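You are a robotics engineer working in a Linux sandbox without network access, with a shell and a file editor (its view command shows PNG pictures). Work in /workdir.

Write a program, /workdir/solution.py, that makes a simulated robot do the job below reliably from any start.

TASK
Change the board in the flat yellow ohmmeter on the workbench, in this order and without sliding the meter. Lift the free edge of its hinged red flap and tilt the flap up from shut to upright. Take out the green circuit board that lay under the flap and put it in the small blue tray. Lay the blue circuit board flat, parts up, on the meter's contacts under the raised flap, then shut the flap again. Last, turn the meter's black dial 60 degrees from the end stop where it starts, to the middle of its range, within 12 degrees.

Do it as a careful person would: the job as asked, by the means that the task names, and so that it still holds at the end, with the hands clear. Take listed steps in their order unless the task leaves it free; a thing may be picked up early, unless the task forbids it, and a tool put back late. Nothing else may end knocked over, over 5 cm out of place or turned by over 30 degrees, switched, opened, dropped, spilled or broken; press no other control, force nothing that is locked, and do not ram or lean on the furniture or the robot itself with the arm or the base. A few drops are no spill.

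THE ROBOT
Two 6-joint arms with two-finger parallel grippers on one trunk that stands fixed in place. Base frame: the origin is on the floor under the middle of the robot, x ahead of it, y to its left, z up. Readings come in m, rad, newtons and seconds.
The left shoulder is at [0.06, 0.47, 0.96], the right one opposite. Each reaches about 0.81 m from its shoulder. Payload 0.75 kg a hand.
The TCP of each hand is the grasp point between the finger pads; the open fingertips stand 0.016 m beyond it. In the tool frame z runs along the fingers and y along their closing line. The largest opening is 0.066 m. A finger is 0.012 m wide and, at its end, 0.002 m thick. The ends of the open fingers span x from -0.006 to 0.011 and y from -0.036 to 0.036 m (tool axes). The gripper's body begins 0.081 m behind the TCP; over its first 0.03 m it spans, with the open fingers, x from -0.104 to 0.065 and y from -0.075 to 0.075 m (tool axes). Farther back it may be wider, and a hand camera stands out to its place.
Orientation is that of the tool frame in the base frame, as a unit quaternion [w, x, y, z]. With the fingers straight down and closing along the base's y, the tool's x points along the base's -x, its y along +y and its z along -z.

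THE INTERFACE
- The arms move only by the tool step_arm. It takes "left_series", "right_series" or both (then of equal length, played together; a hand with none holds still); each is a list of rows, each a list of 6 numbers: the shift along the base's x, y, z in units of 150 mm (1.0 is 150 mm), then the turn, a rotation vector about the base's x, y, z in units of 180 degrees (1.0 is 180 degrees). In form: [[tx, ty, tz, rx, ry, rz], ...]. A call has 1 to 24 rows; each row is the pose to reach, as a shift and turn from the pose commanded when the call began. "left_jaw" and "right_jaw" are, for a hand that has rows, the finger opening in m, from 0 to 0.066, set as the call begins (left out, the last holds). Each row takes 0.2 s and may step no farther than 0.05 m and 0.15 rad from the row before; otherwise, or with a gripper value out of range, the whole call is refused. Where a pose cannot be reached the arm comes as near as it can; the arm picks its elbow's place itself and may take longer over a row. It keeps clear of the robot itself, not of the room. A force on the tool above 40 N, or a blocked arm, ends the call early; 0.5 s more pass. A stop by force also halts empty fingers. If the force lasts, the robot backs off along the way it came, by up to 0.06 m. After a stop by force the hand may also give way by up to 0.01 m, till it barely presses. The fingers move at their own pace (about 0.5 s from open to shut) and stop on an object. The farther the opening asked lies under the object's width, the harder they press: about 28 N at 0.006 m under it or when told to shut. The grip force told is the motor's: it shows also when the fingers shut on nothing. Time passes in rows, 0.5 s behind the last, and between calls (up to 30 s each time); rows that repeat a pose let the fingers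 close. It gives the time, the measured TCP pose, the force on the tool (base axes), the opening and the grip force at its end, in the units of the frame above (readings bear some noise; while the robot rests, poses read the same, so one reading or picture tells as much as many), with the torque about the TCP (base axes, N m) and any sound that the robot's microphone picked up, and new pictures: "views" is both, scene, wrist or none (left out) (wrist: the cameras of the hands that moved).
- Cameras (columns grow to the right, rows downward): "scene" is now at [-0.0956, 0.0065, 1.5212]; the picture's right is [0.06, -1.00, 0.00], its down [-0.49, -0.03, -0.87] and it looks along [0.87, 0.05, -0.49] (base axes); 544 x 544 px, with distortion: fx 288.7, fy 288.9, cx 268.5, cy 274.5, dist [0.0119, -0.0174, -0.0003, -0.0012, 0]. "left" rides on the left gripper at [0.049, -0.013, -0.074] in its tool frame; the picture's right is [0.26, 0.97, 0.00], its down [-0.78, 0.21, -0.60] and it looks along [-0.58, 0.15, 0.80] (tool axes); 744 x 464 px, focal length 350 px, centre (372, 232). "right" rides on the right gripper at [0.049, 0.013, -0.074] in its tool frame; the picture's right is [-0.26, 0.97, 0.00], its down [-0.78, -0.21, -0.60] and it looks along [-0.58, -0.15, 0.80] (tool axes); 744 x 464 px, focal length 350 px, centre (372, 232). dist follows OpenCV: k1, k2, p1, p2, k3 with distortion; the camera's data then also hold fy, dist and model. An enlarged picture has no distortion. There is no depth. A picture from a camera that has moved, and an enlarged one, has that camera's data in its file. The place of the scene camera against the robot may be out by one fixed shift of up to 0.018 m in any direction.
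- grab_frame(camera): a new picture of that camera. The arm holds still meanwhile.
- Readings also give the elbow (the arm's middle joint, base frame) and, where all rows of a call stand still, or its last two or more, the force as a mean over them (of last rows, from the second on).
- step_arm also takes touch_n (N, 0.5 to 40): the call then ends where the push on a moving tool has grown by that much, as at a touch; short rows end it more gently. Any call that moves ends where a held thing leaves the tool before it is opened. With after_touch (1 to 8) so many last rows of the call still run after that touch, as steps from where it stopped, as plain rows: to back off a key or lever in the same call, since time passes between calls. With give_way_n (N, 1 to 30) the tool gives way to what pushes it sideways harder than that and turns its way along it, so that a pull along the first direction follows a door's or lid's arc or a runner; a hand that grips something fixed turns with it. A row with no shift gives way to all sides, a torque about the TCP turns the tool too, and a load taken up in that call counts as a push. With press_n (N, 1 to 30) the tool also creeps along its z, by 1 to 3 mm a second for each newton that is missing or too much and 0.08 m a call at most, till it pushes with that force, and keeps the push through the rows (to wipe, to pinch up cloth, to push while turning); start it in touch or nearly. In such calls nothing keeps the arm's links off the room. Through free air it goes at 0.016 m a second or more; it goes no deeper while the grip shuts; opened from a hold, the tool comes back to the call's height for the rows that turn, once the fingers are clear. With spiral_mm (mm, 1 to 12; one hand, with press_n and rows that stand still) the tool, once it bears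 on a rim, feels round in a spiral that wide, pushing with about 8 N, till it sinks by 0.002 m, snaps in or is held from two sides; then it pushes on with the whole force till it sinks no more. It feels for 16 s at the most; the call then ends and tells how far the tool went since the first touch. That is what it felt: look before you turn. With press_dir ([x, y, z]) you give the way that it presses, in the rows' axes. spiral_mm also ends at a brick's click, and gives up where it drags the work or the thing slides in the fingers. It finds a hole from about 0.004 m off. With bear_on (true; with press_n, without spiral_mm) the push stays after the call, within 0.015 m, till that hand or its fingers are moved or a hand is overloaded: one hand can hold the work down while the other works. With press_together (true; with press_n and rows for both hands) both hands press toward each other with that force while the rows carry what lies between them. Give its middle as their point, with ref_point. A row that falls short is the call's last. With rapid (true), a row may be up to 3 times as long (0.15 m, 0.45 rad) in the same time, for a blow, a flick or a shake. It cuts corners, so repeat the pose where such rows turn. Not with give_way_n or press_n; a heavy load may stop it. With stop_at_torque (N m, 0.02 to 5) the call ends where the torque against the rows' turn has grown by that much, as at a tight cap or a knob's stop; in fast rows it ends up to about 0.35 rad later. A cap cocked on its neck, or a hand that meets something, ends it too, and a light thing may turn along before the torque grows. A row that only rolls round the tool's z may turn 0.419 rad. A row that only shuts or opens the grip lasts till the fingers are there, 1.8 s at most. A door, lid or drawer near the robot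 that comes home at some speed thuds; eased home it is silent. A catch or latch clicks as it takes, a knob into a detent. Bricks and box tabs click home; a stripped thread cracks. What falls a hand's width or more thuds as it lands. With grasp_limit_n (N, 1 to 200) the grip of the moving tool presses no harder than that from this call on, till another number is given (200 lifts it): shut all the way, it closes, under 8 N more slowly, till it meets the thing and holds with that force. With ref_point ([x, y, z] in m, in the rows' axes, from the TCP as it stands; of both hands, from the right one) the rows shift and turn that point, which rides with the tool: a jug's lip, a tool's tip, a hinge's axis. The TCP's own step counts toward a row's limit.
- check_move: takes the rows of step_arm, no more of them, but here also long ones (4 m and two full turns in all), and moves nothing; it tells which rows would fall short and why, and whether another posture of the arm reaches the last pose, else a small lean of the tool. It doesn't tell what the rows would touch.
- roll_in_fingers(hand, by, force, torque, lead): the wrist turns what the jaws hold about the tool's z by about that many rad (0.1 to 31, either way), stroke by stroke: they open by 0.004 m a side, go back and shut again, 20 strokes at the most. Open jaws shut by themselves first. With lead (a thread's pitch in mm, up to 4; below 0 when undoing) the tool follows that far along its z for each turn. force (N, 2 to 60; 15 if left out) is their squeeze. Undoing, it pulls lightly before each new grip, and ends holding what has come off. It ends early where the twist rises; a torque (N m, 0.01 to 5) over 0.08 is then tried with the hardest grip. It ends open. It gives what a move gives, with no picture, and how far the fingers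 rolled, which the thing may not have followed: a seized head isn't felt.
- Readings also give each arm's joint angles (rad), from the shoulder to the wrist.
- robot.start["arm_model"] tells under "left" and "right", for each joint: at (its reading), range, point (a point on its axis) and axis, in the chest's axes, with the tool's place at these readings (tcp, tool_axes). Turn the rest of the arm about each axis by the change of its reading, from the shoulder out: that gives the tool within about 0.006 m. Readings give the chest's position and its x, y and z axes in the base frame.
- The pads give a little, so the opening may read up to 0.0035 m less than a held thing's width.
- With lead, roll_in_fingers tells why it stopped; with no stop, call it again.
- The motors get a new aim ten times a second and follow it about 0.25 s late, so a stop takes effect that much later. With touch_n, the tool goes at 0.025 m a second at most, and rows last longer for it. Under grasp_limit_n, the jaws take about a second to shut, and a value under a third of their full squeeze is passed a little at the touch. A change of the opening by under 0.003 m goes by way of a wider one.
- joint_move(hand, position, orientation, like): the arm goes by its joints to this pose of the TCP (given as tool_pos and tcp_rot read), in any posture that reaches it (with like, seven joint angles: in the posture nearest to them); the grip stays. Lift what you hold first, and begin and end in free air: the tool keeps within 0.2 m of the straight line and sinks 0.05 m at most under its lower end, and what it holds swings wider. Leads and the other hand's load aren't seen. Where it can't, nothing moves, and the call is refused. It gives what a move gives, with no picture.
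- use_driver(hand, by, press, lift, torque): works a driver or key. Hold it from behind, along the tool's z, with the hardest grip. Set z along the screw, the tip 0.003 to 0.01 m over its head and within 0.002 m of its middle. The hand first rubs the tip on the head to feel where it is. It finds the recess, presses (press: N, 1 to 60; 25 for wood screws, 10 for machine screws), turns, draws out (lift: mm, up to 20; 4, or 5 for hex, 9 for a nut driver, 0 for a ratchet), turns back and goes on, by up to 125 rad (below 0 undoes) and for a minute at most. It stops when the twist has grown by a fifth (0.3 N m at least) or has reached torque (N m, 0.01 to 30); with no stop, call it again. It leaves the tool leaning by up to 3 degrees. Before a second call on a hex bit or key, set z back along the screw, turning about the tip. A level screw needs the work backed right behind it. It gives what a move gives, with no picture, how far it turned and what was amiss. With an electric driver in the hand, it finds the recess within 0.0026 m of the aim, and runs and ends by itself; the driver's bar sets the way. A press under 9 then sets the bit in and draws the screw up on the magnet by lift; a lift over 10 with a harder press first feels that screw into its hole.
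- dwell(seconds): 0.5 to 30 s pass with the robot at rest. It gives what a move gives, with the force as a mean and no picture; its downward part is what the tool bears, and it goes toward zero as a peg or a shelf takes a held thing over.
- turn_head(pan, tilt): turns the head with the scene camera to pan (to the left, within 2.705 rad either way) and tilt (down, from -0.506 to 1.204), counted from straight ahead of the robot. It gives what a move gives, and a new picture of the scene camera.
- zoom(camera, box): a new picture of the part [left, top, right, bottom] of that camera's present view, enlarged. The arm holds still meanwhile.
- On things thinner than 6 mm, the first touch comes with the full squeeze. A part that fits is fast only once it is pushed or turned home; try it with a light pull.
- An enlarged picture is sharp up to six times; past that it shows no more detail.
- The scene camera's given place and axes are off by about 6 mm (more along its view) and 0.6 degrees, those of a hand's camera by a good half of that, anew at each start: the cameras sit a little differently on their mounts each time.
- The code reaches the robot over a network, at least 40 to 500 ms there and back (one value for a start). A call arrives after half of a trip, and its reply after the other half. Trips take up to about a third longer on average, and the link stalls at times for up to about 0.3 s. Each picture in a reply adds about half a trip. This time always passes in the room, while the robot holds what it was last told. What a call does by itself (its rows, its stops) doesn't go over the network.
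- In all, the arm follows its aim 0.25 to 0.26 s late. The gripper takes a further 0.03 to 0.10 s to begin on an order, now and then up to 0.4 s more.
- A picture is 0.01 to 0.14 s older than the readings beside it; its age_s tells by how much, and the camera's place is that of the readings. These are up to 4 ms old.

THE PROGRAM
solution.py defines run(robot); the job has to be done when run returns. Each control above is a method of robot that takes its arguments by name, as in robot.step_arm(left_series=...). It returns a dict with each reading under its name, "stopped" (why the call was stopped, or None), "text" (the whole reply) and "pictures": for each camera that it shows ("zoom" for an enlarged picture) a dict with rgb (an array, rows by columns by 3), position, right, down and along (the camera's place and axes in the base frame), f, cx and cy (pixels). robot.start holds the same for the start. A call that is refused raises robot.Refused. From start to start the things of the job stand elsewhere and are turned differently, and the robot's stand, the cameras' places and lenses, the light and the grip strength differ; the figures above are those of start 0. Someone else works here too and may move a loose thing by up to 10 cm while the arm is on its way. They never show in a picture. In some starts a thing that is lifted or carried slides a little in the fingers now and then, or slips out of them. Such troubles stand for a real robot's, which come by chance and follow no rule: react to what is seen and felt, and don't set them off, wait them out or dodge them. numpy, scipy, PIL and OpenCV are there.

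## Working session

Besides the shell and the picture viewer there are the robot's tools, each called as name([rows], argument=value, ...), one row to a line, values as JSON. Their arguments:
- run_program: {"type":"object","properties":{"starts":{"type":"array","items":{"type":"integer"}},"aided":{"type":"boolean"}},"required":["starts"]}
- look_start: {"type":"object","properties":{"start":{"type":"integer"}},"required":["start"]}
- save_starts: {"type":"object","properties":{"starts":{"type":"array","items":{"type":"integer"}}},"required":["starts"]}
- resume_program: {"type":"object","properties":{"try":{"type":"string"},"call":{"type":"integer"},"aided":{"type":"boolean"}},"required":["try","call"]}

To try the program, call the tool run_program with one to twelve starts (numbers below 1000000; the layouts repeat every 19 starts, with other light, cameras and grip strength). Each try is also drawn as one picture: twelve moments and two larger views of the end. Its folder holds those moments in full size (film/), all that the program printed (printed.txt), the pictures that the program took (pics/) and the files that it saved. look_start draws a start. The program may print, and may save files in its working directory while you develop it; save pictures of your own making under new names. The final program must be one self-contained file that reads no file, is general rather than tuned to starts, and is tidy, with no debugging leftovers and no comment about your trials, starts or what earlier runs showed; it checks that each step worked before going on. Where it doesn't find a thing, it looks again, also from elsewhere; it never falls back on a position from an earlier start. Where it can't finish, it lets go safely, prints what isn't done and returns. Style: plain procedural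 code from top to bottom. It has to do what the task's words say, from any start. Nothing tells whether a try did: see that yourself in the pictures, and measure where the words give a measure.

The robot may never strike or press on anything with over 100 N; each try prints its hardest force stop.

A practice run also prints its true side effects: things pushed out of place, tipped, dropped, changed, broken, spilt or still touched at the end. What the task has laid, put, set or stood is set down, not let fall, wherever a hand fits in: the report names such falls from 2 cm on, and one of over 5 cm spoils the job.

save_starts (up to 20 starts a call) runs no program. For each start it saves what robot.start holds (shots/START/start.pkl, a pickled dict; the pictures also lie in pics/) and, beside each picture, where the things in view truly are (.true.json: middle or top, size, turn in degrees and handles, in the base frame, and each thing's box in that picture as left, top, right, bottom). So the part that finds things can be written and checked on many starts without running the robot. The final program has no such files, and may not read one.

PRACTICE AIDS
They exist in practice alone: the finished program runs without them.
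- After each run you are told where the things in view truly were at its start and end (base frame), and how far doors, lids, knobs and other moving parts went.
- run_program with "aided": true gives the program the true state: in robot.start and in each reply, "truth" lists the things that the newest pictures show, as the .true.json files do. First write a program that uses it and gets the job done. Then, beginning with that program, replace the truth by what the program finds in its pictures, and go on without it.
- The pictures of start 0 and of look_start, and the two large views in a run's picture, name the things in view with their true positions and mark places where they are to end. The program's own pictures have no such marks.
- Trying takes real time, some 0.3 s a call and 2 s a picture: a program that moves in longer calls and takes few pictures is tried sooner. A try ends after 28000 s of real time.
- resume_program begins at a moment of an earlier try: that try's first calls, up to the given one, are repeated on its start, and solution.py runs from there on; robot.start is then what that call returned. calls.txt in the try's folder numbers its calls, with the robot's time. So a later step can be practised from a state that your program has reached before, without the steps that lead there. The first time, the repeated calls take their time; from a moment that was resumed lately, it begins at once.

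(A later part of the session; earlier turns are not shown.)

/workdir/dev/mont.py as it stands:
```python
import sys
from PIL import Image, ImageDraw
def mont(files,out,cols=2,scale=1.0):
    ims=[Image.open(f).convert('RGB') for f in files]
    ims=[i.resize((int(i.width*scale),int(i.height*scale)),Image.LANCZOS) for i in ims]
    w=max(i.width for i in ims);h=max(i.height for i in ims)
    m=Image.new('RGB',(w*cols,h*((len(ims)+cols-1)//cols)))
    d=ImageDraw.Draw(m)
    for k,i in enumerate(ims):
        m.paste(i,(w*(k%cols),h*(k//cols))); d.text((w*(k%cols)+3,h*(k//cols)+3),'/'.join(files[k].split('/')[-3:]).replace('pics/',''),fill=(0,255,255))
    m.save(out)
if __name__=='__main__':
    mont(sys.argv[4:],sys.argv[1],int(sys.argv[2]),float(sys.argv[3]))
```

```bash
cd /workdir; cat > dev/base1.py <<'EOF'
import numpy as np, pickle, cv2
from scipy.spatial.transform import Rotation as Rot
def q2R(q): return Rot.from_quat([q[1],q[2],q[3],q[0]]).as_matrix()
def rv(v): return Rot.from_rotvec(v).as_matrix()
def Rz(a): return rv([0,0,np.radians(a)])
def Ry(a): return rv([0,np.radians(a),0])
def Rx(a): return rv([np.radians(a),0,0])
DOWN=np.diag([-1.,1,-1])
def tool(az,tilt,roll=0): return Rz(az)@Ry(180-tilt)@Rz(roll)
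SH={'left':np.array([0.06,0.47,0.96]),'right':np.array([0.06,-0.47,0.96])}
SG={'left':np.array([-1,1,1,-1,1,-1.]),'right':np.ones(6)}
LO=np.array([-3.054,-1.815,0.22,-3.054,-1.8326,-3.054]); HI=np.array([3.054,1.2217,3.106,3.054,2.199,3.054])
def rz(a): c,s=np.cos(a),np.sin(a); return np.array([[c,-s,0],[s,c,0],[0,0,1]])
def ry(a): c,s=np.cos(a),np.sin(a); return np.array([[c,0,s],[0,1,0],[-s,0,c]])
def qread(r,h): return np.delete(np.array(r[h+'_joint angles']),2)*SG[h]
def fk(h,q,jac=False):
    R1=rz(q[0]); R2=R1@ry(q[1]); e=SH[h]+R2@[0.05955,0,0.3]; R3=R2@ry(q[2]); w=e+R3@[0,0,0.3]
    R4=R3@rz(q[3]); R5=R4@ry(q[4]); R=R5@rz(q[5]); p=w+0.1997*R[:,2]
    if not jac: return p,R
    ax=[R1[:,2],R1[:,1],R1[:,1],R3[:,2],R4[:,1],R[:,2]]; pt=[SH[h],SH[h],e,w,w,w]
    return p,R,np.array([np.r_[np.cross(a,p-o),a] for a,o in zip(ax,pt)]).T
def ik(h,p,R,near):
    w=p-0.1997*R[:,2]-SH[h]; L1=np.hypot(0.05955,0.3); off=np.arctan2(0.05955,0.3); d=np.linalg.norm(w)
    c=(d*d-L1*L1-0.09)/(2*L1*0.3)
    if abs(c)>1: return None
    b=np.arccos(c); q1=np.arctan2(w[1],w[0])
    q2=np.arctan2(np.hypot(w[0],w[1]),w[2])-np.arctan2(0.3*np.sin(b),L1+0.3*np.cos(b))-off; q3=b+off
    W=(rz(q1)@ry(q2+q3)).T@R
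    q5=np.arccos(np.clip(W[2,2],-1,1)); q4=np.arctan2(W[1,2],W[0,2]); q6=np.arctan2(W[2,1],-W[2,0])
    wr=lambda a:(a+np.pi)%(2*np.pi)-np.pi
    s=[np.array([q1,q2,q3,q4,q5,q6]),np.array([q1,q2,q3,wr(q4+np.pi),-q5,wr(q6+np.pi)])]
    return min(s,key=lambda x:np.abs(x-near).sum())
S={}
LOG=[]
def init(robot):
    S['robot']=robot; S['last']=robot.start
    for h in('left','right'):
        S[h]=(np.array(robot.start[h+'_tool_pos']),q2R(robot.start[h+'_tcp_rot']))
    LOG.append((None,None,slim(robot.start)))
def slim(r): return {k:v for k,v in r.items() if k!='pictures'}
def move(h,p,R,jaw=None,views='none',step=0.04,hold=1,quiet=False,**kw):
    p=np.array(p,float)
    while True:
        p0,R0=S[h]
        d=p-p0; w=Rot.from_matrix(R@R0.T).as_rotvec()
        n=max(1,int(np.ceil(max(np.linalg.norm(d)/step,np.linalg.norm(w)/0.14))))
        m=min(n,24-hold)
        rows=[list(d*(i+1)/n/0.15)+list(w*(i+1)/n/np.pi) for i in range(m)]
        rows+= [rows[-1]]*hold
        a={h+'_series':rows}
        if jaw is not None: a[h+'_jaw']=jaw
        if views!='none' and m==n: a['views']=views
        r=S['robot'].step_arm(**a,**kw)
        S[h]=(p0+d*m/n, rv(w*m/n)@R0); S['last']=r
        LOG.append((h,S[h],slim(r)))
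        for l in r['text'].split('\n'):
            if 'reach' in l or 'sound' in l: print(l)
        if r['stopped']: print('STOPPED',r['stopped']); print(r['text']); return r
        if m==n: break
    e=np.array(r[h+'_tool_pos'])-p; er=np.degrees(Rot.from_matrix(q2R(r[h+'_tcp_rot'])@R.T).as_rotvec())
    if not quiet: print(h,'cmd',p.round(4),'err mm',(e*1000).round(1),'deg',er.round(1),'F',r[h+'_contact_force'],'open',r[h+'_opening'],'q',r[h+'_joint angles'])
    return r
def save(): pickle.dump(LOG,open('log.pkl','wb'))
def zoom_at(P,half,cam='scene',pic=None):
    d=np.array(P)-pic['position']; z=d@pic['along']; x=pic['cx']+pic['f']*(d@pic['right'])/z; y=pic['cy']+pic['f']*(d@pic['down'])/z
    return S['robot'].zoom(camera=cam,box=[x-half,y-half,x+half,y+half])
EOF
cat dev/base1.py > solution.py; cat >> solution.py <<'EOF'
def run(robot):
    init(robot)
    move('left',[0.30,0.40,1.1],DOWN)
    pic=robot.turn_head(pan=-0.1,tilt=0.6)['pictures']['scene']
    P=np.array([0.35,-0.05,1.15])
    for roll in (0,-90,-170,90):
        R=tool(70,80,roll)
        if roll==90: move('right',P,tool(70,80,-60)); move('right',P,tool(70,80,20))
        move('right',P,R)
        zoom_at(P-0.09*R[:,2],85,pic=pic)
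    move('right',P,tool(70,80,0))
    for j in (0.066,0.04,0.02,0.0):
        move('right',P,tool(70,80,0),jaw=j,hold=4,views='wrist')
    rng=np.random.default_rng(0)
    for h,sg in(('right',1),('left',-1)):
        c=np.array([0.52,-0.15*sg,0.98])
        move(h,c,tool(40*sg,45,0),jaw=0.066)
        for k in range(10):
            c2=c+rng.uniform(-0.04,0.04,3); a=np.array([40*sg+rng.uniform(-30,30),45+rng.uniform(-10,10),rng.uniform(-80,80)])
            move(h,c2,tool(*a),quiet=True)
            for j in range(6):
                s=rng.choice([0.003,0.008,0.015])
                c2=c2+rng.normal(0,s,3); a=a+rng.normal(0,s*200,3)
                move(h,c2,tool(*a),quiet=True,hold=int(rng.integers(0,3)))
        move(h,[0.3,-0.4*sg,1.1],DOWN)
    save()
EOF
```

```text
(no output)
```

run_program(starts=[0])

```text
start 0: the program ran to its end; ended at 235 s after 161 calls; force stops 0; side effects: none; picture: runs/004_start0/film.png
truly, at the start (base frame, m): ohmmeter clamp middle [0.6, -0.088, 0.871], turned to -0.0 degrees (shut 0.0, open 100.0); circuit board middle [0.608, -0.088, 0.84], turned 90.0 degrees; parts tray middle [0.661, 0.14, 0.812], turned -165.0 degrees; circuit board middle [0.69, -0.218, 0.806], turned 134.0 degrees; ohmmeter range dial middle [0.586, 0.007, 0.846], turned to -0.0 degrees (shut 0.0, open 120.0); battery middle [0.59, -0.258, 0.807], turned 180.0 degrees; ohmmeter middle [0.608, -0.038, 0.833], turned -90.0 degrees
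truly, at the end (base frame, m): ohmmeter clamp middle [0.6, -0.088, 0.871], turned to -0.0 degrees (shut 0.0, open 100.0); circuit board middle [0.608, -0.088, 0.84], turned 90.0 degrees; parts tray middle [0.661, 0.14, 0.812], turned -165.0 degrees; circuit board middle [0.69, -0.218, 0.806], turned 134.0 degrees; ohmmeter range dial middle [0.586, 0.007, 0.846], turned to -0.0 degrees (shut 0.0, open 120.0); hand brush middle [0.615, -0.58, 0.839], turned 93.0 degrees
truly, parts that move: ohmmeter clamp turns from 0 (shut) to 100 (open) degrees: -0 at the start, -0 to -0 on the way, -0 at the end; ohmmeter range dial turns from 0 (shut) to 120 (open) degrees: -0 at the start, -0 to -0 on the way, -0 at the end; workshop bench third drawer slides from 0 (shut) to 330 (open) mm: 0 at the start, 0 to 0 on the way, 0 at the end; soldering station temperature dial turns from 0 (shut) to 180 (open) degrees: 0 at the start, 0 to 0 on the way, 0 at the end; pillar drill chuck guard turns from 0 (shut) to 120 (open) degrees: 0 at the start, 0 to 0 on the way, 0 at the end; pillar drill feed lever turns from 0 (shut) to 90 (open) degrees: -0 at the start, -0 to -0 on the way, -0 at the end; pillar drill quill slides from 0 (shut) to 60 (open) mm: -0 at the start, -0 to -0 on the way, -0 at the end; pillar drill chuck turns from 0 (shut) to 360 (open) degrees: 0 at the start, 0 to 0 on the way, 0 at the end
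02 m and 0.07 rad)
right cmd [ 0.35 -0.05  1.15] err mm [-0.4 -0.7  1. ] deg [ 26.5  82.2 -16.9] F [-7.2, -8.4, -4.4] open 0.0662 q [0.806, -0.084, 0.0, 1.883, 1.517, 0.421, -3.046]
right cmd [ 0.35 -0.05  1.15] err mm [ 0.5 -1.   6.5] deg [ 29.5  81.2 -13.2] F [3.3, 1.2, 3.7] open 0.0662 q [0.794, -0.08, 0.0, 1.911, 1.752, 0.454, -1.365]
right cmd [ 0.35 -0.05  1.15] err mm [2.4 1.  0.3] deg [ 30.8  80.7 -15.9] F [3.7, 1.6, -0.4] open 0.0662 q [0.822, -0.08, 0.0, 1.923, 1.805, 0.384, -0.012]
right cmd [ 0.35 -0.05  1.15] err mm [ 1.8  1.1 -6.3] deg [ 29.   80.9 -18.6] F [-0.5, 0.9, -2.3] open 0.0662 q [0.833, -0.08, 0.0, 1.913, 1.658, 0.349, 1.354]
right cmd [ 0.35 -0.05  1.15] err mm [0.2 1.5 2.6] deg [ 31.   81.3 -14.8] F [0.1, 3.7, 2.5] open 0.0662 q [0.819, -0.082, 0.0, 1.923, 1.819, 0.403, -0.367]
right cmd [ 0.35 -0.05  1.15] err mm [0.2 1.4 2.3] deg [ 30.9  81.3 -14.9] F [1.1, 3.1, 2.5] open 0.0662 q [0.819, -0.082, 0.0, 1.925, 1.819, 0.403, -0.367]
right cmd [ 0.35 -0.05  1.15] err mm [0.3 1.4 2. ] deg [ 30.7  81.1 -14.9] F [2.0, 2.8, 0.9] open 0.0401 q [0.819, -0.082, 0.0, 1.925, 1.817, 0.403, -0.368]
right cmd [ 0.35 -0.05  1.15] err mm [0.4 1.3 2.1] deg [ 30.9  81.3 -14.9] F [1.7, 3.2, 1.9] open 0.0201 q [0.819, -0.082, 0.0, 1.925, 1.822, 0.405, -0.37]
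right cmd [ 0.35 -0.05  1.15] err mm [0.2 1.  1.3] deg [ 30.6  80.9 -14.9] F [0.4, 1.5, 1.1] open 0.0 q [0.819, -0.082, 0.0, 1.927, 1.812, 0.405, -0.368]
right cmd [ 0.52 -0.15  0.98] err mm [-3.7 -0.8  4. ] deg [ 48.6  39.1 -61.6] F [-11.9, -7.5, -1.5] open 0.066 q [0.583, 0.262, 0.0, 1.691, 0.201, 0.394, 1.264]
right hand out of reach, approached as far as the arm can: row 7 (row 7: joint 6 at its end (1 is at the shoulder); short by 0.006 m and 0.14 rad)
right hand out of reach, approached as far as the arm can: row 1 (row 1: joint 6 at its end (1 is at the shoulder); short by 0.009 m and 0.035 rad)
right hand out of reach, approached as far as the arm can: row 1 (row 1: joint 6 at its end (1 is at the shoulder); short by 0.006 m and 0.07 rad)
right cmd [ 0.3 -0.4  1.1] err mm [ 6.8 18.9 28.3] deg [ -4.1  11.3 -49.8] F [13.1, 5.4, 6.7] open 0.066 q [0.29, -0.18, 0.0, 1.555, 0.08, 1.955, 1.183]
left cmd [0.52 0.15 0.98] err mm [-5.2  5.8  1. ] deg [-0.5  1.2 -0.8] F [-13.5, 8.1, 0.1] open 0.0662 q [0.562, 0.264, 0.0, 1.684, 0.281, 0.443, -0.351]
left cmd [0.3 0.4 1.1] err mm [ 0.9 -1.8 -1.4] deg [-0.9  1.3  0.1] F [0.0, -1.5, -8.6] open 0.0662 q [0.274, -0.337, 0.0, 1.791, 0.021, 1.707, 0.278]
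```

```bash
cd /workdir/runs/004_start0; head -8 printed.txt; ls pics | grep png; python3 /workdir/dev/mont.py /tmp/a.png 2 1 pics/*zoom.png;  python3 /workdir/dev/mont.py /tmp/b.png 2 1 $(ls pics/*right.png | tail -4)
```

```text
left cmd [0.3 0.4 1.1] err mm [ 3.2 -1.7  5.9] deg [-0.7  0.5  0.1] F [11.2, -4.3, 6.0] open 0.0662 q [0.276, -0.335, 0.0, 1.763, 0.014, 1.719, 0.279]
right cmd [ 0.35 -0.05  1.15] err mm [-2.3 -0.3  3.5] deg [0.4 0.1 0.7] F [-2.8, -1.0, 3.6] open 0.0662 q [0.808, -0.087, 0.0, 1.916, 1.73, 0.429, -1.819]
right hand out of reach, approached as far as the arm can: row 11 (row 11: joint 6 at its end (1 is at the shoulder); short by 0.001 m and 0.07 rad)
right cmd [ 0.35 -0.05  1.15] err mm [-0.9 -1.3 -1.1] deg [ 2.2 12.1 -1.5] F [-6.3, -9.2, -2.1] open 0.0662 q [0.806, -0.086, 0.0, 1.902, 1.606, 0.421, -3.061]
right hand out of reach, approached as far as the arm can: row 1 (row 1: joint 6 at its end (1 is at the shoulder); short by 0.002 m and 0.07 rad)
right cmd [ 0.35 -0.05  1.15] err mm [-0.4 -0.7  1. ] deg [ 26.5  82.2 -16.9] F [-7.2, -8.4, -4.4] open 0.0662 q [0.806, -0.084, 0.0, 1.883, 1.517, 0.421, -3.046]
right cmd [ 0.35 -0.05  1.15] err mm [ 0.5 -1.   6.5] deg [ 29.5  81.2 -13.2] F [3.3, 1.2, 3.7] open 0.0662 q [0.794, -0.08, 0.0, 1.911, 1.752, 0.454, -1.365]
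right cmd [ 0.35 -0.05  1.15] err mm [2.4 1.  0.3] deg [ 30.8  80.7 -15.9] F [3.7, 1.6, -0.4] open 0.0662 q [0.822, -0.08, 0.0, 1.923, 1.805, 0.384, -0.012]
000_left.png
000_right.png
000_scene.png
002_scene.png
004_zoom.png
007_zoom.png
009_zoom.png
015_zoom.png
017_right.png
019_right.png
020_right.png
021_right.png
```

View /tmp/a.png

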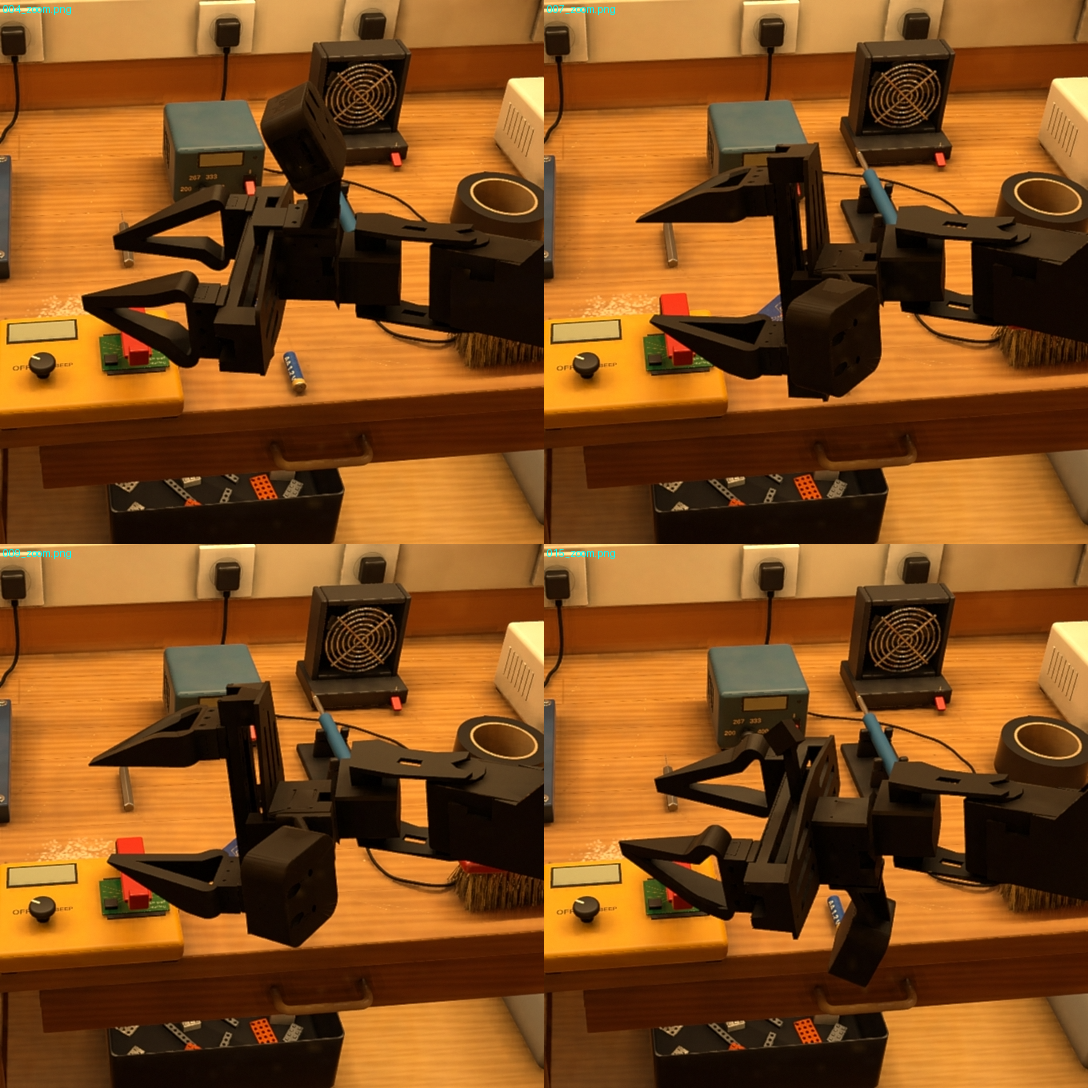

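View /tmp/b.png

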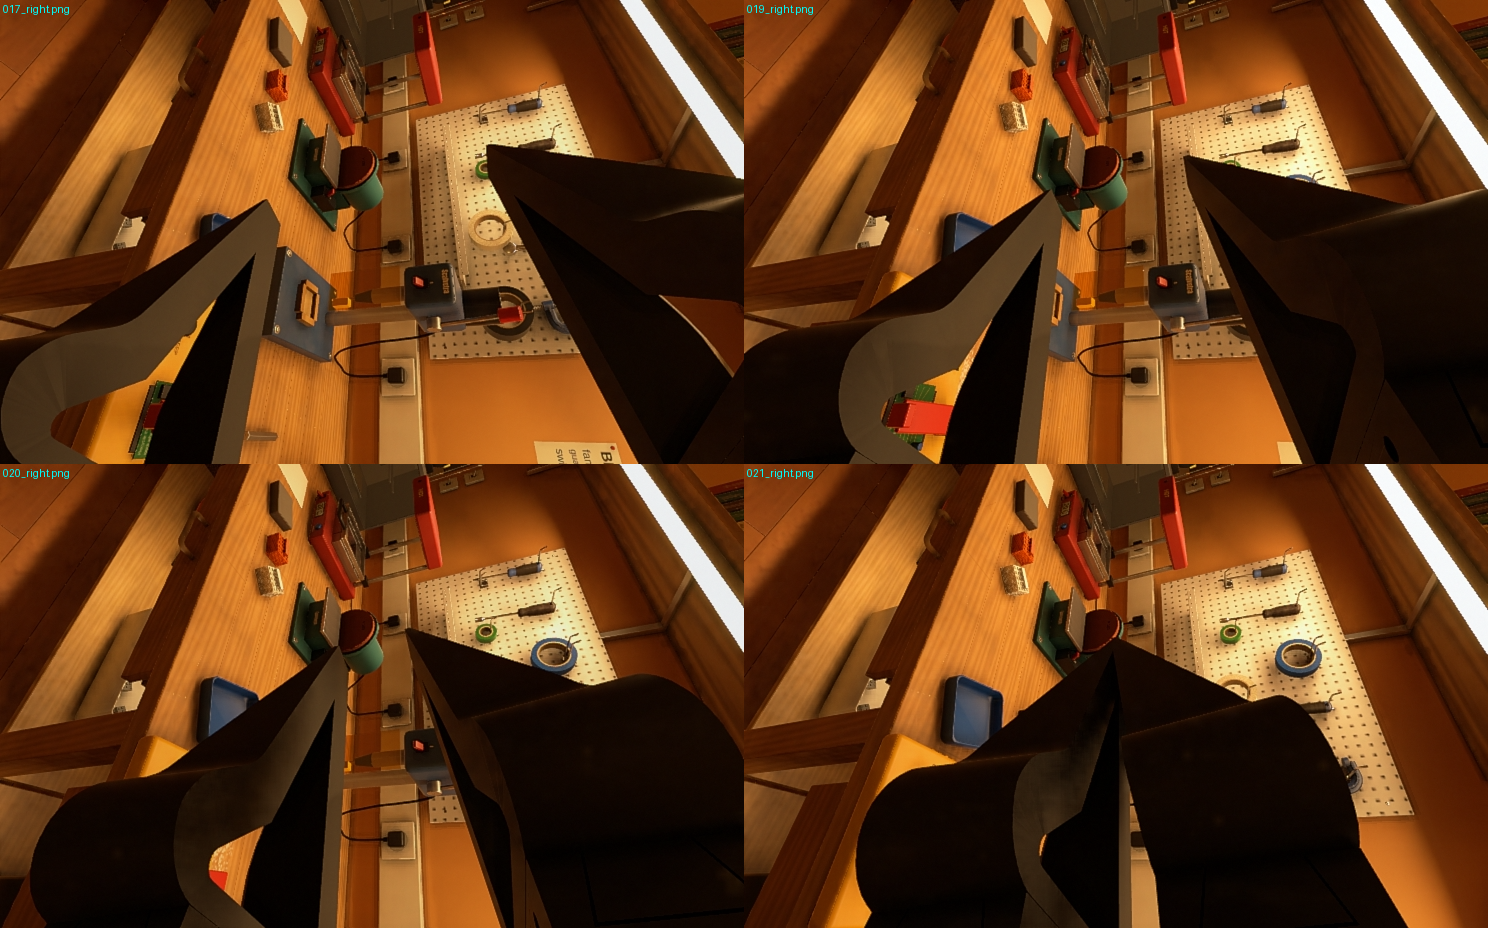

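```bash
cd /workdir; cat > dev/hyst.py <<'EOF'
import sys; sys.path.insert(0,'dev')
from base1 import *
import matplotlib; matplotlib.use('Agg'); import matplotlib.pyplot as plt
L=pickle.load(open(sys.argv[1],'rb')); h=sys.argv[2]
np.set_printoptions(precision=4,suppress=True,linewidth=150)
Q=[];C=[];T=[]
for hh,c,r in L:
    if hh!=h: continue
    q=qread(r,h); qc=ik(h,c[0],c[1],q); p,R,J=fk(h,q,True)
    Q.append(q);C.append(qc);T.append(J.T@np.r_[r[h+'_contact_force'],r[h+'_moment']])
Q,C,T=map(np.array,(Q,C,T))
fig,ax=plt.subplots(3,6,figsize=(18,9))
for j in range(6):
    e=(C-Q)[1:,j]; dq=np.diff(Q[:,j])
    ax[0,j].plot(np.clip(dq,-0.1,0.1),e,'.'); ax[0,j].grid(); ax[0,j].set_title('e vs dq %d'%j)
    ax[1,j].plot(e,T[1:,j],'.'); ax[1,j].grid(); print(j,np.polyfit(e,T[1:,j],1))
    ax[2,j].plot(C[1:,j],e,'.-'); ax[2,j].grid()
plt.tight_layout(); plt.savefig('/tmp/a.png',dpi=80)
EOF
python3 dev/hyst.py runs/004_start0/log.pkl left
```

```text
Traceback (most recent call last):
  File "/workdir/dev/hyst.py", line 3, in <module>
    import matplotlib; matplotlib.use('Agg'); import matplotlib.pyplot as plt
    ^^^^^^^^^^^^^^^^^
ModuleNotFoundError: No module named 'matplotlib'
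```

View /tmp/a.png

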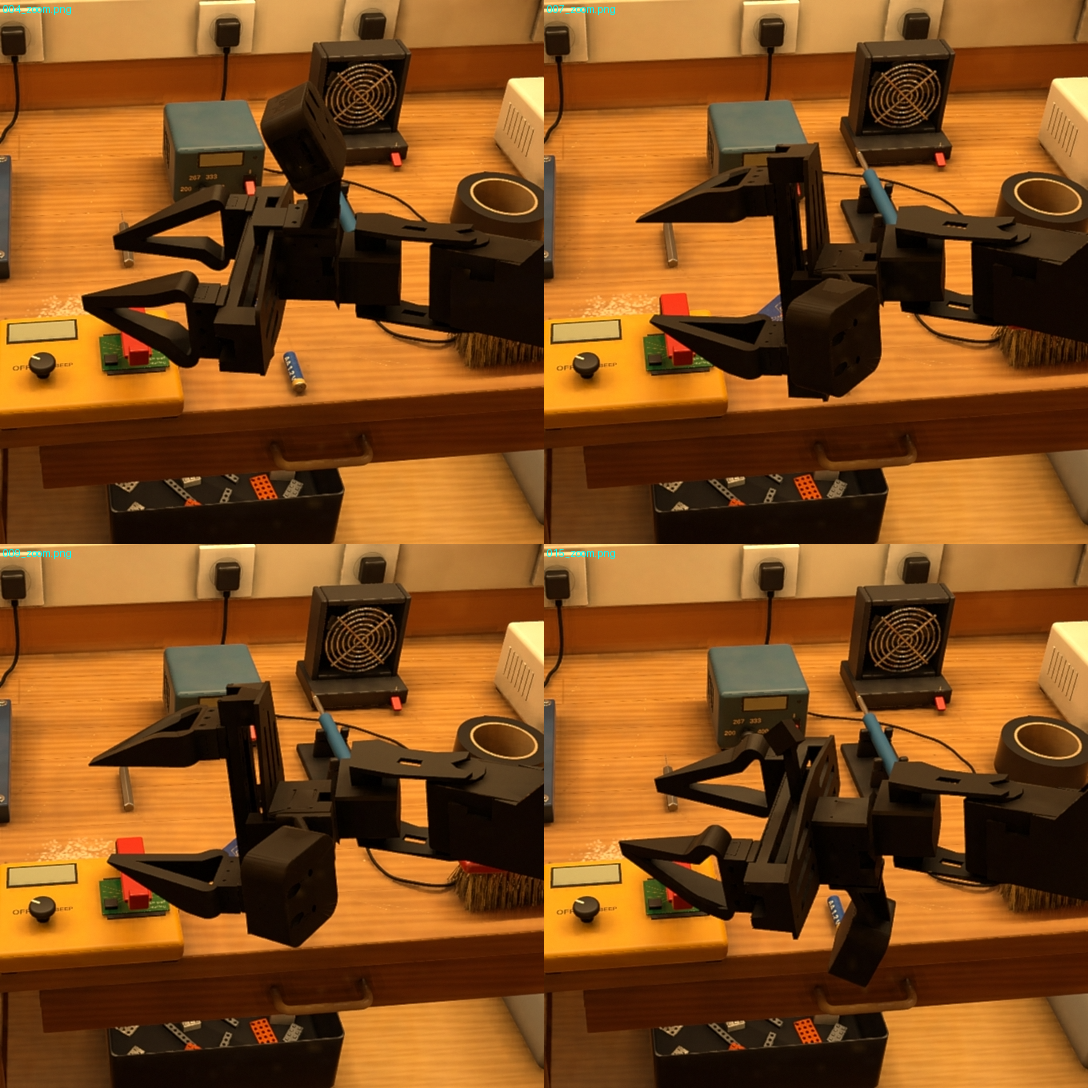

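```bash
cd /workdir; cat > dev/plot.py <<'EOF'
import numpy as np, cv2
def panel(series,title='',w=300,h=240,line=False):
    im=np.full((h,w,3),255,np.uint8)
    X=np.concatenate([s[0] for s in series]);Y=np.concatenate([s[1] for s in series])
    x0,x1,y0,y1=X.min(),X.max()+1e-9,Y.min(),Y.max()+1e-9
    fx=lambda x:int(10+(x-x0)/(x1-x0)*(w-20)); fy=lambda y:int(h-20-(y-y0)/(y1-y0)*(h-45))
    if x0<0<x1: cv2.line(im,(fx(0),20),(fx(0),h-15),(190,190,190))
    if y0<0<y1: cv2.line(im,(0,fy(0)),(w,fy(0)),(190,190,190))
    for s,c in zip(series,[(200,0,0),(0,0,220),(0,150,0),(0,0,0)]):
        P=[(fx(x),fy(y)) for x,y in zip(*s)]
        for p in P: cv2.circle(im,p,2,c,-1)
        if line: cv2.polylines(im,[np.array(P)],False,c)
    cv2.putText(im,'%s y[%.3g,%.3g]'%(title,y0,y1),(3,12),0,0.4,(0,0,0)); cv2.putText(im,'x[%.3g,%.3g]'%(x0,x1),(3,h-4),0,0.4,(0,0,0))
    cv2.rectangle(im,(0,0),(w-1,h-1),(0,0,0))
    return im
def grid(rows,out): cv2.imwrite(out,np.vstack([np.hstack(r) for r in rows]))
EOF
cat > dev/hyst.py <<'EOF'
import sys; sys.path.insert(0,'dev')
from base1 import *
from plot import *
L=pickle.load(open(sys.argv[1],'rb')); h=sys.argv[2]
np.set_printoptions(precision=4,suppress=True,linewidth=150)
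Q=[];C=[];T=[]
for hh,c,r in L:
    if hh!=h: continue
    q=qread(r,h); qc=ik(h,c[0],c[1],q); p,R,J=fk(h,q,True)
    Q.append(q);C.append(qc);T.append(J.T@np.r_[r[h+'_contact_force'],r[h+'_moment']])
Q,C,T=map(np.array,(Q,C,T))
rows=[[],[],[]]
for j in range(6):
    e=(C-Q)[1:,j]; dq=np.diff(Q[:,j])
    rows[0].append(panel([(np.clip(dq,-0.06,0.06),e)],'e vs dq %d'%j,w=260))
    rows[1].append(panel([(e,T[1:,j])],'tau vs e',w=260)); print(j,np.polyfit(e,T[1:,j],1))
    rows[2].append(panel([(np.clip(dq,-0.06,0.06),T[1:,j])],'tau vs dq',w=260))
grid(rows,'/tmp/a.png')
EOF
python3 dev/hyst.py runs/004_start0/log.pkl left
```

```text
0 [-29.0396  -0.3181]
1 [-57.1101   0.2597]
2 [-64.7787   0.2002]
3 [ 2.492  -0.0746]
4 [-10.7045  -0.2104]
5 [0.4168 0.0142]
```

View /tmp/a.png

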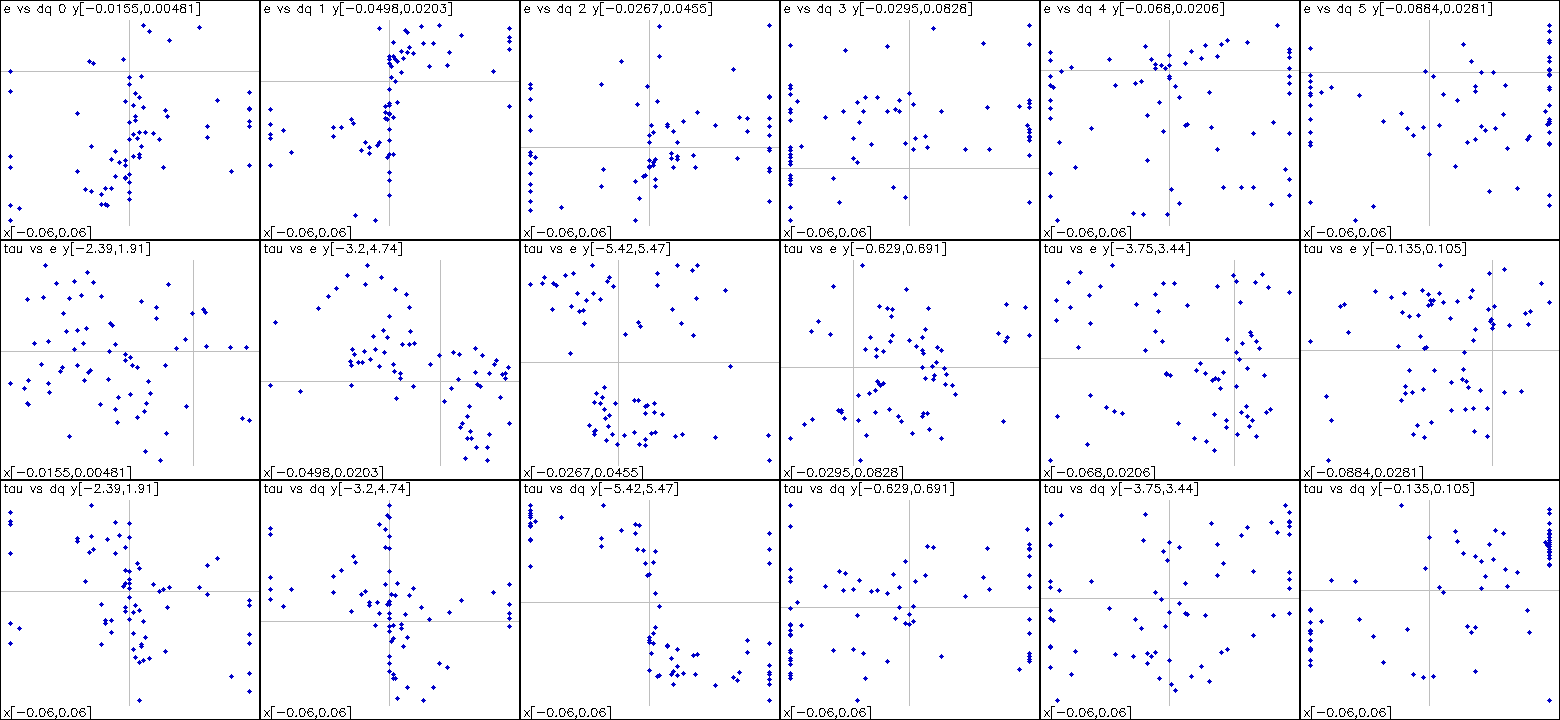

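```bash
cd /workdir; cat >> dev/base1.py <<'EOF'
def jmove(h,p,R,like=None):
    q=Rot.from_matrix(R).as_quat(); a={}
    if like is not None: a['like']=[float(x) for x in np.insert(like*SG[h],2,0)]
    r=S['robot'].joint_move(hand=h,position=[float(x) for x in p],orientation=[float(x) for x in (q[3],q[0],q[1],q[2])],**a)
    S[h]=(np.array(p),R); S['last']=r; LOG.append((h,S[h],slim(r)))
    return r
EOF
cat dev/base1.py > solution.py; cat >> solution.py <<'EOF'
def run(robot):
    import time
    init(robot)
    np.set_printoptions(precision=1,suppress=True,linewidth=150)
    move('left',[0.30,0.40,1.1],DOWN)
    h='right'
    q0=np.array([0.6,0.75,0.85,0.2,0.7,0.0])
    p,R=fk(h,q0); print(p)
    r=jmove(h,p,R,q0); print(r['text'][-700:])
    def rep(tag,q,r): print(tag,r['clock'],(qread(r,h)-q0)*1000,'e',(q-qread(r,h))*1000,r[h+'_contact_force'],r[h+'_moment'])
    rep('jm',q0,r)
    for t in (1,2,4,8,16):
        r=robot.dwell(seconds=t); rep('dw',q0,r)
    for j in range(6):
        for d in [40]+list(range(34,-21,-6))+list(range(-14,23,6))+[0]:
            q=q0.copy(); q[j]+=d/1000
            r=move(h,*fk(h,q),quiet=True); rep('j%d %d'%(j,d),q,r)
    save()
EOF
```

```text
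(no output)
```

run_program(starts=[0])

```text
start 0: the program ran to its end; ended at 169 s after 121 calls; force stops 0; side effects: none; picture: runs/005_start0/film.png
truly, at the start (base frame, m): ohmmeter clamp middle [0.6, -0.088, 0.871], turned to -0.0 degrees (shut 0.0, open 100.0); circuit board middle [0.608, -0.088, 0.84], turned 90.0 degrees; parts tray middle [0.661, 0.14, 0.812], turned -165.0 degrees; circuit board middle [0.69, -0.218, 0.806], turned 134.0 degrees; ohmmeter range dial middle [0.586, 0.007, 0.846], turned to -0.0 degrees (shut 0.0, open 120.0); battery middle [0.59, -0.258, 0.807], turned 180.0 degrees; ohmmeter middle [0.608, -0.038, 0.833], turned -90.0 degrees
truly, at the end (base frame, m): ohmmeter clamp middle [0.6, -0.088, 0.871], turned to -0.0 degrees (shut 0.0, open 100.0); circuit board middle [0.608, -0.088, 0.84], turned 90.0 degrees; parts tray middle [0.661, 0.14, 0.812], turned -165.0 degrees; circuit board middle [0.69, -0.218, 0.806], turned 134.0 degrees; ohmmeter range dial middle [0.586, 0.007, 0.846], turned to -0.0 degrees (shut 0.0, open 120.0); ohmmeter middle [0.608, -0.038, 0.833], turned -90.0 degrees; battery middle [0.59, -0.258, 0.807], turned 180.0 degrees; solder wire dispenser middle [0.848, -0.1, 0.806], turned -90.0 degrees; pillar drill chuck guard middle [0.827, 0.126, 0.966], turned to 0.0 degrees (shut 0.0, open 120.0); pillar drill switch middle [0.825, 0.13, 1.07], turned to -0.0 degrees (shut 0.0, open 50.0); pillar drill chuck middle [0.87, 0.13, 0.957], turned to 0.0 degrees (shut 0.0, open 360.0); pillar drill quill middle [0.87, 0.13, 1.038], slid to -0.0 (shut 0.0, open 0.06); pillar drill feed lever middle [0.882, 0.077, 1.15], turned to -0.0 degrees (shut 0.0, open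 90.0); soldering station temperature dial middle [0.891, -0.208, 0.834], turned to 0.0 degrees (shut 0.0, open 180.0); workshop bench third drawer middle [0.745, -0.29, 0.698], slid to 0.0 (shut 0.0, open 0.33); iron rest middle [0.82, -0.37, 0.828], turned -90.0 degrees
truly, parts that move: ohmmeter clamp turns from 0 (shut) to 100 (open) degrees: -0 at the start, -0 to -0 on the way, -0 at the end; ohmmeter range dial turns from 0 (shut) to 120 (open) degrees: -0 at the start, -0 to -0 on the way, -0 at the end; pillar drill chuck guard turns from 0 (shut) to 120 (open) degrees: 0 at the start, 0 to 0 on the way, 0 at the end; pillar drill chuck turns from 0 (shut) to 360 (open) degrees: 0 at the start, 0 to 0 on the way, 0 at the end; pillar drill quill slides from 0 (shut) to 60 (open) mm: -0 at the start, -0 to -0 on the way, -0 at the end; pillar drill feed lever turns from 0 (shut) to 90 (open) degrees: -0 at the start, -0 to -0 on the way, -0 at the end; soldering station temperature dial turns from 0 (shut) to 180 (open) degrees: 0 at the start, 0 to 0 on the way, 0 at the end; soldering station switch turns from 0 (shut) to 50 (open) degrees: -0 at the start, -0 to -0 on the way, -0 at the end
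  0.  -5.] [11.9, 7.6, 3.1] [-0.23, 0.28, 0.07]
j4 16 145.0 [ 0. 27. 12.  4. 14. -5.] e [  0. -27. -12.  -4.   2.   5.] [15.1, 9.8, 2.9] [-0.11, -0.03, -0.03]
j4 22 146.2 [ 0. 27. 12.  4. 17. -5.] e [  0. -27. -12.  -4.   5.   5.] [1.0, 0.5, -0.5] [0.19, -0.23, -0.05]
j4 0 147.3 [ 0. 27. 12. -1.  7.  0.] e [  0. -27. -12.   1.  -7.   0.] [6.6, 4.8, 1.3] [-0.25, 0.24, 0.06]
j5 40 148.4 [ 0. 27. 12. -1.  3. 35.] e [  0. -27. -12.   1.  -3.   5.] [-6.4, -5.2, -3.7] [0.06, -0.22, -0.03]
j5 34 149.6 [ 0. 27. 12. -6.  3. 37.] e [  0. -27. -12.   6.  -3.  -3.] [-9.7, -6.6, -5.2] [0.2, -0.22, -0.02]
j5 28 150.7 [ 0. 27. 10. -6.  3. 37.] e [  0. -27. -10.   6.  -3.  -9.] [-7.3, -5.4, -4.7] [0.2, -0.22, -0.05]
j5 22 151.8 [ 0. 27.  9. -1.  7. 26.] e [  0. -27.  -9.   1.  -7.  -4.] [-12.6, -7.5, -5.8] [0.12, -0.32, -0.07]
j5 16 153.0 [ 0. 27.  7.  1.  7. 16.] e [  0. -27.  -7.  -1.  -7.   0.] [-13.4, -8.9, -3.7] [0.19, -0.14, -0.04]
j5 10 154.1 [ 0. 27.  7. -3.  7. 16.] e [  0. -27.  -7.   3.  -7.  -6.] [0.9, -0.4, 0.4] [-0.14, 0.28, 0.08]
j5 4 155.2 [ 0. 25.  5. -1.  7.  5.] e [  0. -25.  -5.   1.  -7.  -1.] [-13.7, -9.7, -4.7] [0.13, -0.04, 0.05]
j5 -2 156.4 [ 0. 27.  5. -1.  3.  5.] e [  0. -27.  -5.   1.  -3.  -7.] [13.4, 8.9, 4.2] [-0.13, 0.35, 0.04]
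j5 -8 157.5 [ 0. 25.  5. -1.  3. -5.] e [  0. -25.  -5.   1.  -3.  -3.] [13.6, 8.2, 3.0] [-0.05, 0.19, 0.03]
j5 -14 158.7 [ 0. 25.  7. -1.  3. -5.] e [  0. -25.  -7.   1.  -3.  -9.] [11.3, 7.7, 2.2] [0.0, 0.15, -0.01]
j5 -20 159.8 [  0.  25.   7.  -1.   3. -16.] e [  0. -25.  -7.   1.  -3.  -4.] [-4.0, -1.9, -1.6] [0.2, -0.13, -0.07]
j5 -14 160.9 [  0.  25.   7.  -1.   5. -16.] e [  0. -25.  -7.   1.  -5.   2.] [-8.8, -4.8, -3.3] [0.13, -0.28, -0.09]
j5 -8 162.1 [-1. 25.  7. -1.  3. -9.] e [  1. -25.  -7.   1.  -3.   1.] [-7.7, -5.7, -3.4] [0.11, -0.13, 0.02]
j5 -2 163.2 [-1. 25.  3. -1.  7. -9.] e [  1. -25.  -3.   1.  -7.   7.] [-13.7, -9.3, -4.4] [0.17, -0.24, -0.04]
j5 4 164.3 [-1. 25.  3. -1.  2.  0.] e [  1. -25.  -3.   1.  -2.   4.] [10.5, 6.7, 3.6] [-0.24, 0.27, 0.11]
j5 10 165.4 [  0.  25.   2. -12.  10.  16.] e [  0. -25.  -2.  12. -10.  -6.] [-15.4, -10.6, -5.8] [0.2, -0.22, -0.04]
j5 16 166.6 [ 0. 25.  2. -5.  9. 16.] e [  0. -25.  -2.   5.  -9.   0.] [7.7, 4.8, 2.2] [-0.25, 0.27, 0.09]
j5 22 167.7 [ 0. 25.  2. -5.  7. 24.] e [  0. -25.  -2.   5.  -7.  -2.] [-3.4, -2.2, -0.9] [-0.01, 0.02, 0.05]
j5 0 168.9 [ 0. 25.  2.  4.  9. -2.] e [  0. -25.  -2.  -4.  -9.   2.] [-7.7, -2.9, -2.3] [0.1, -0.22, -0.04]
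```

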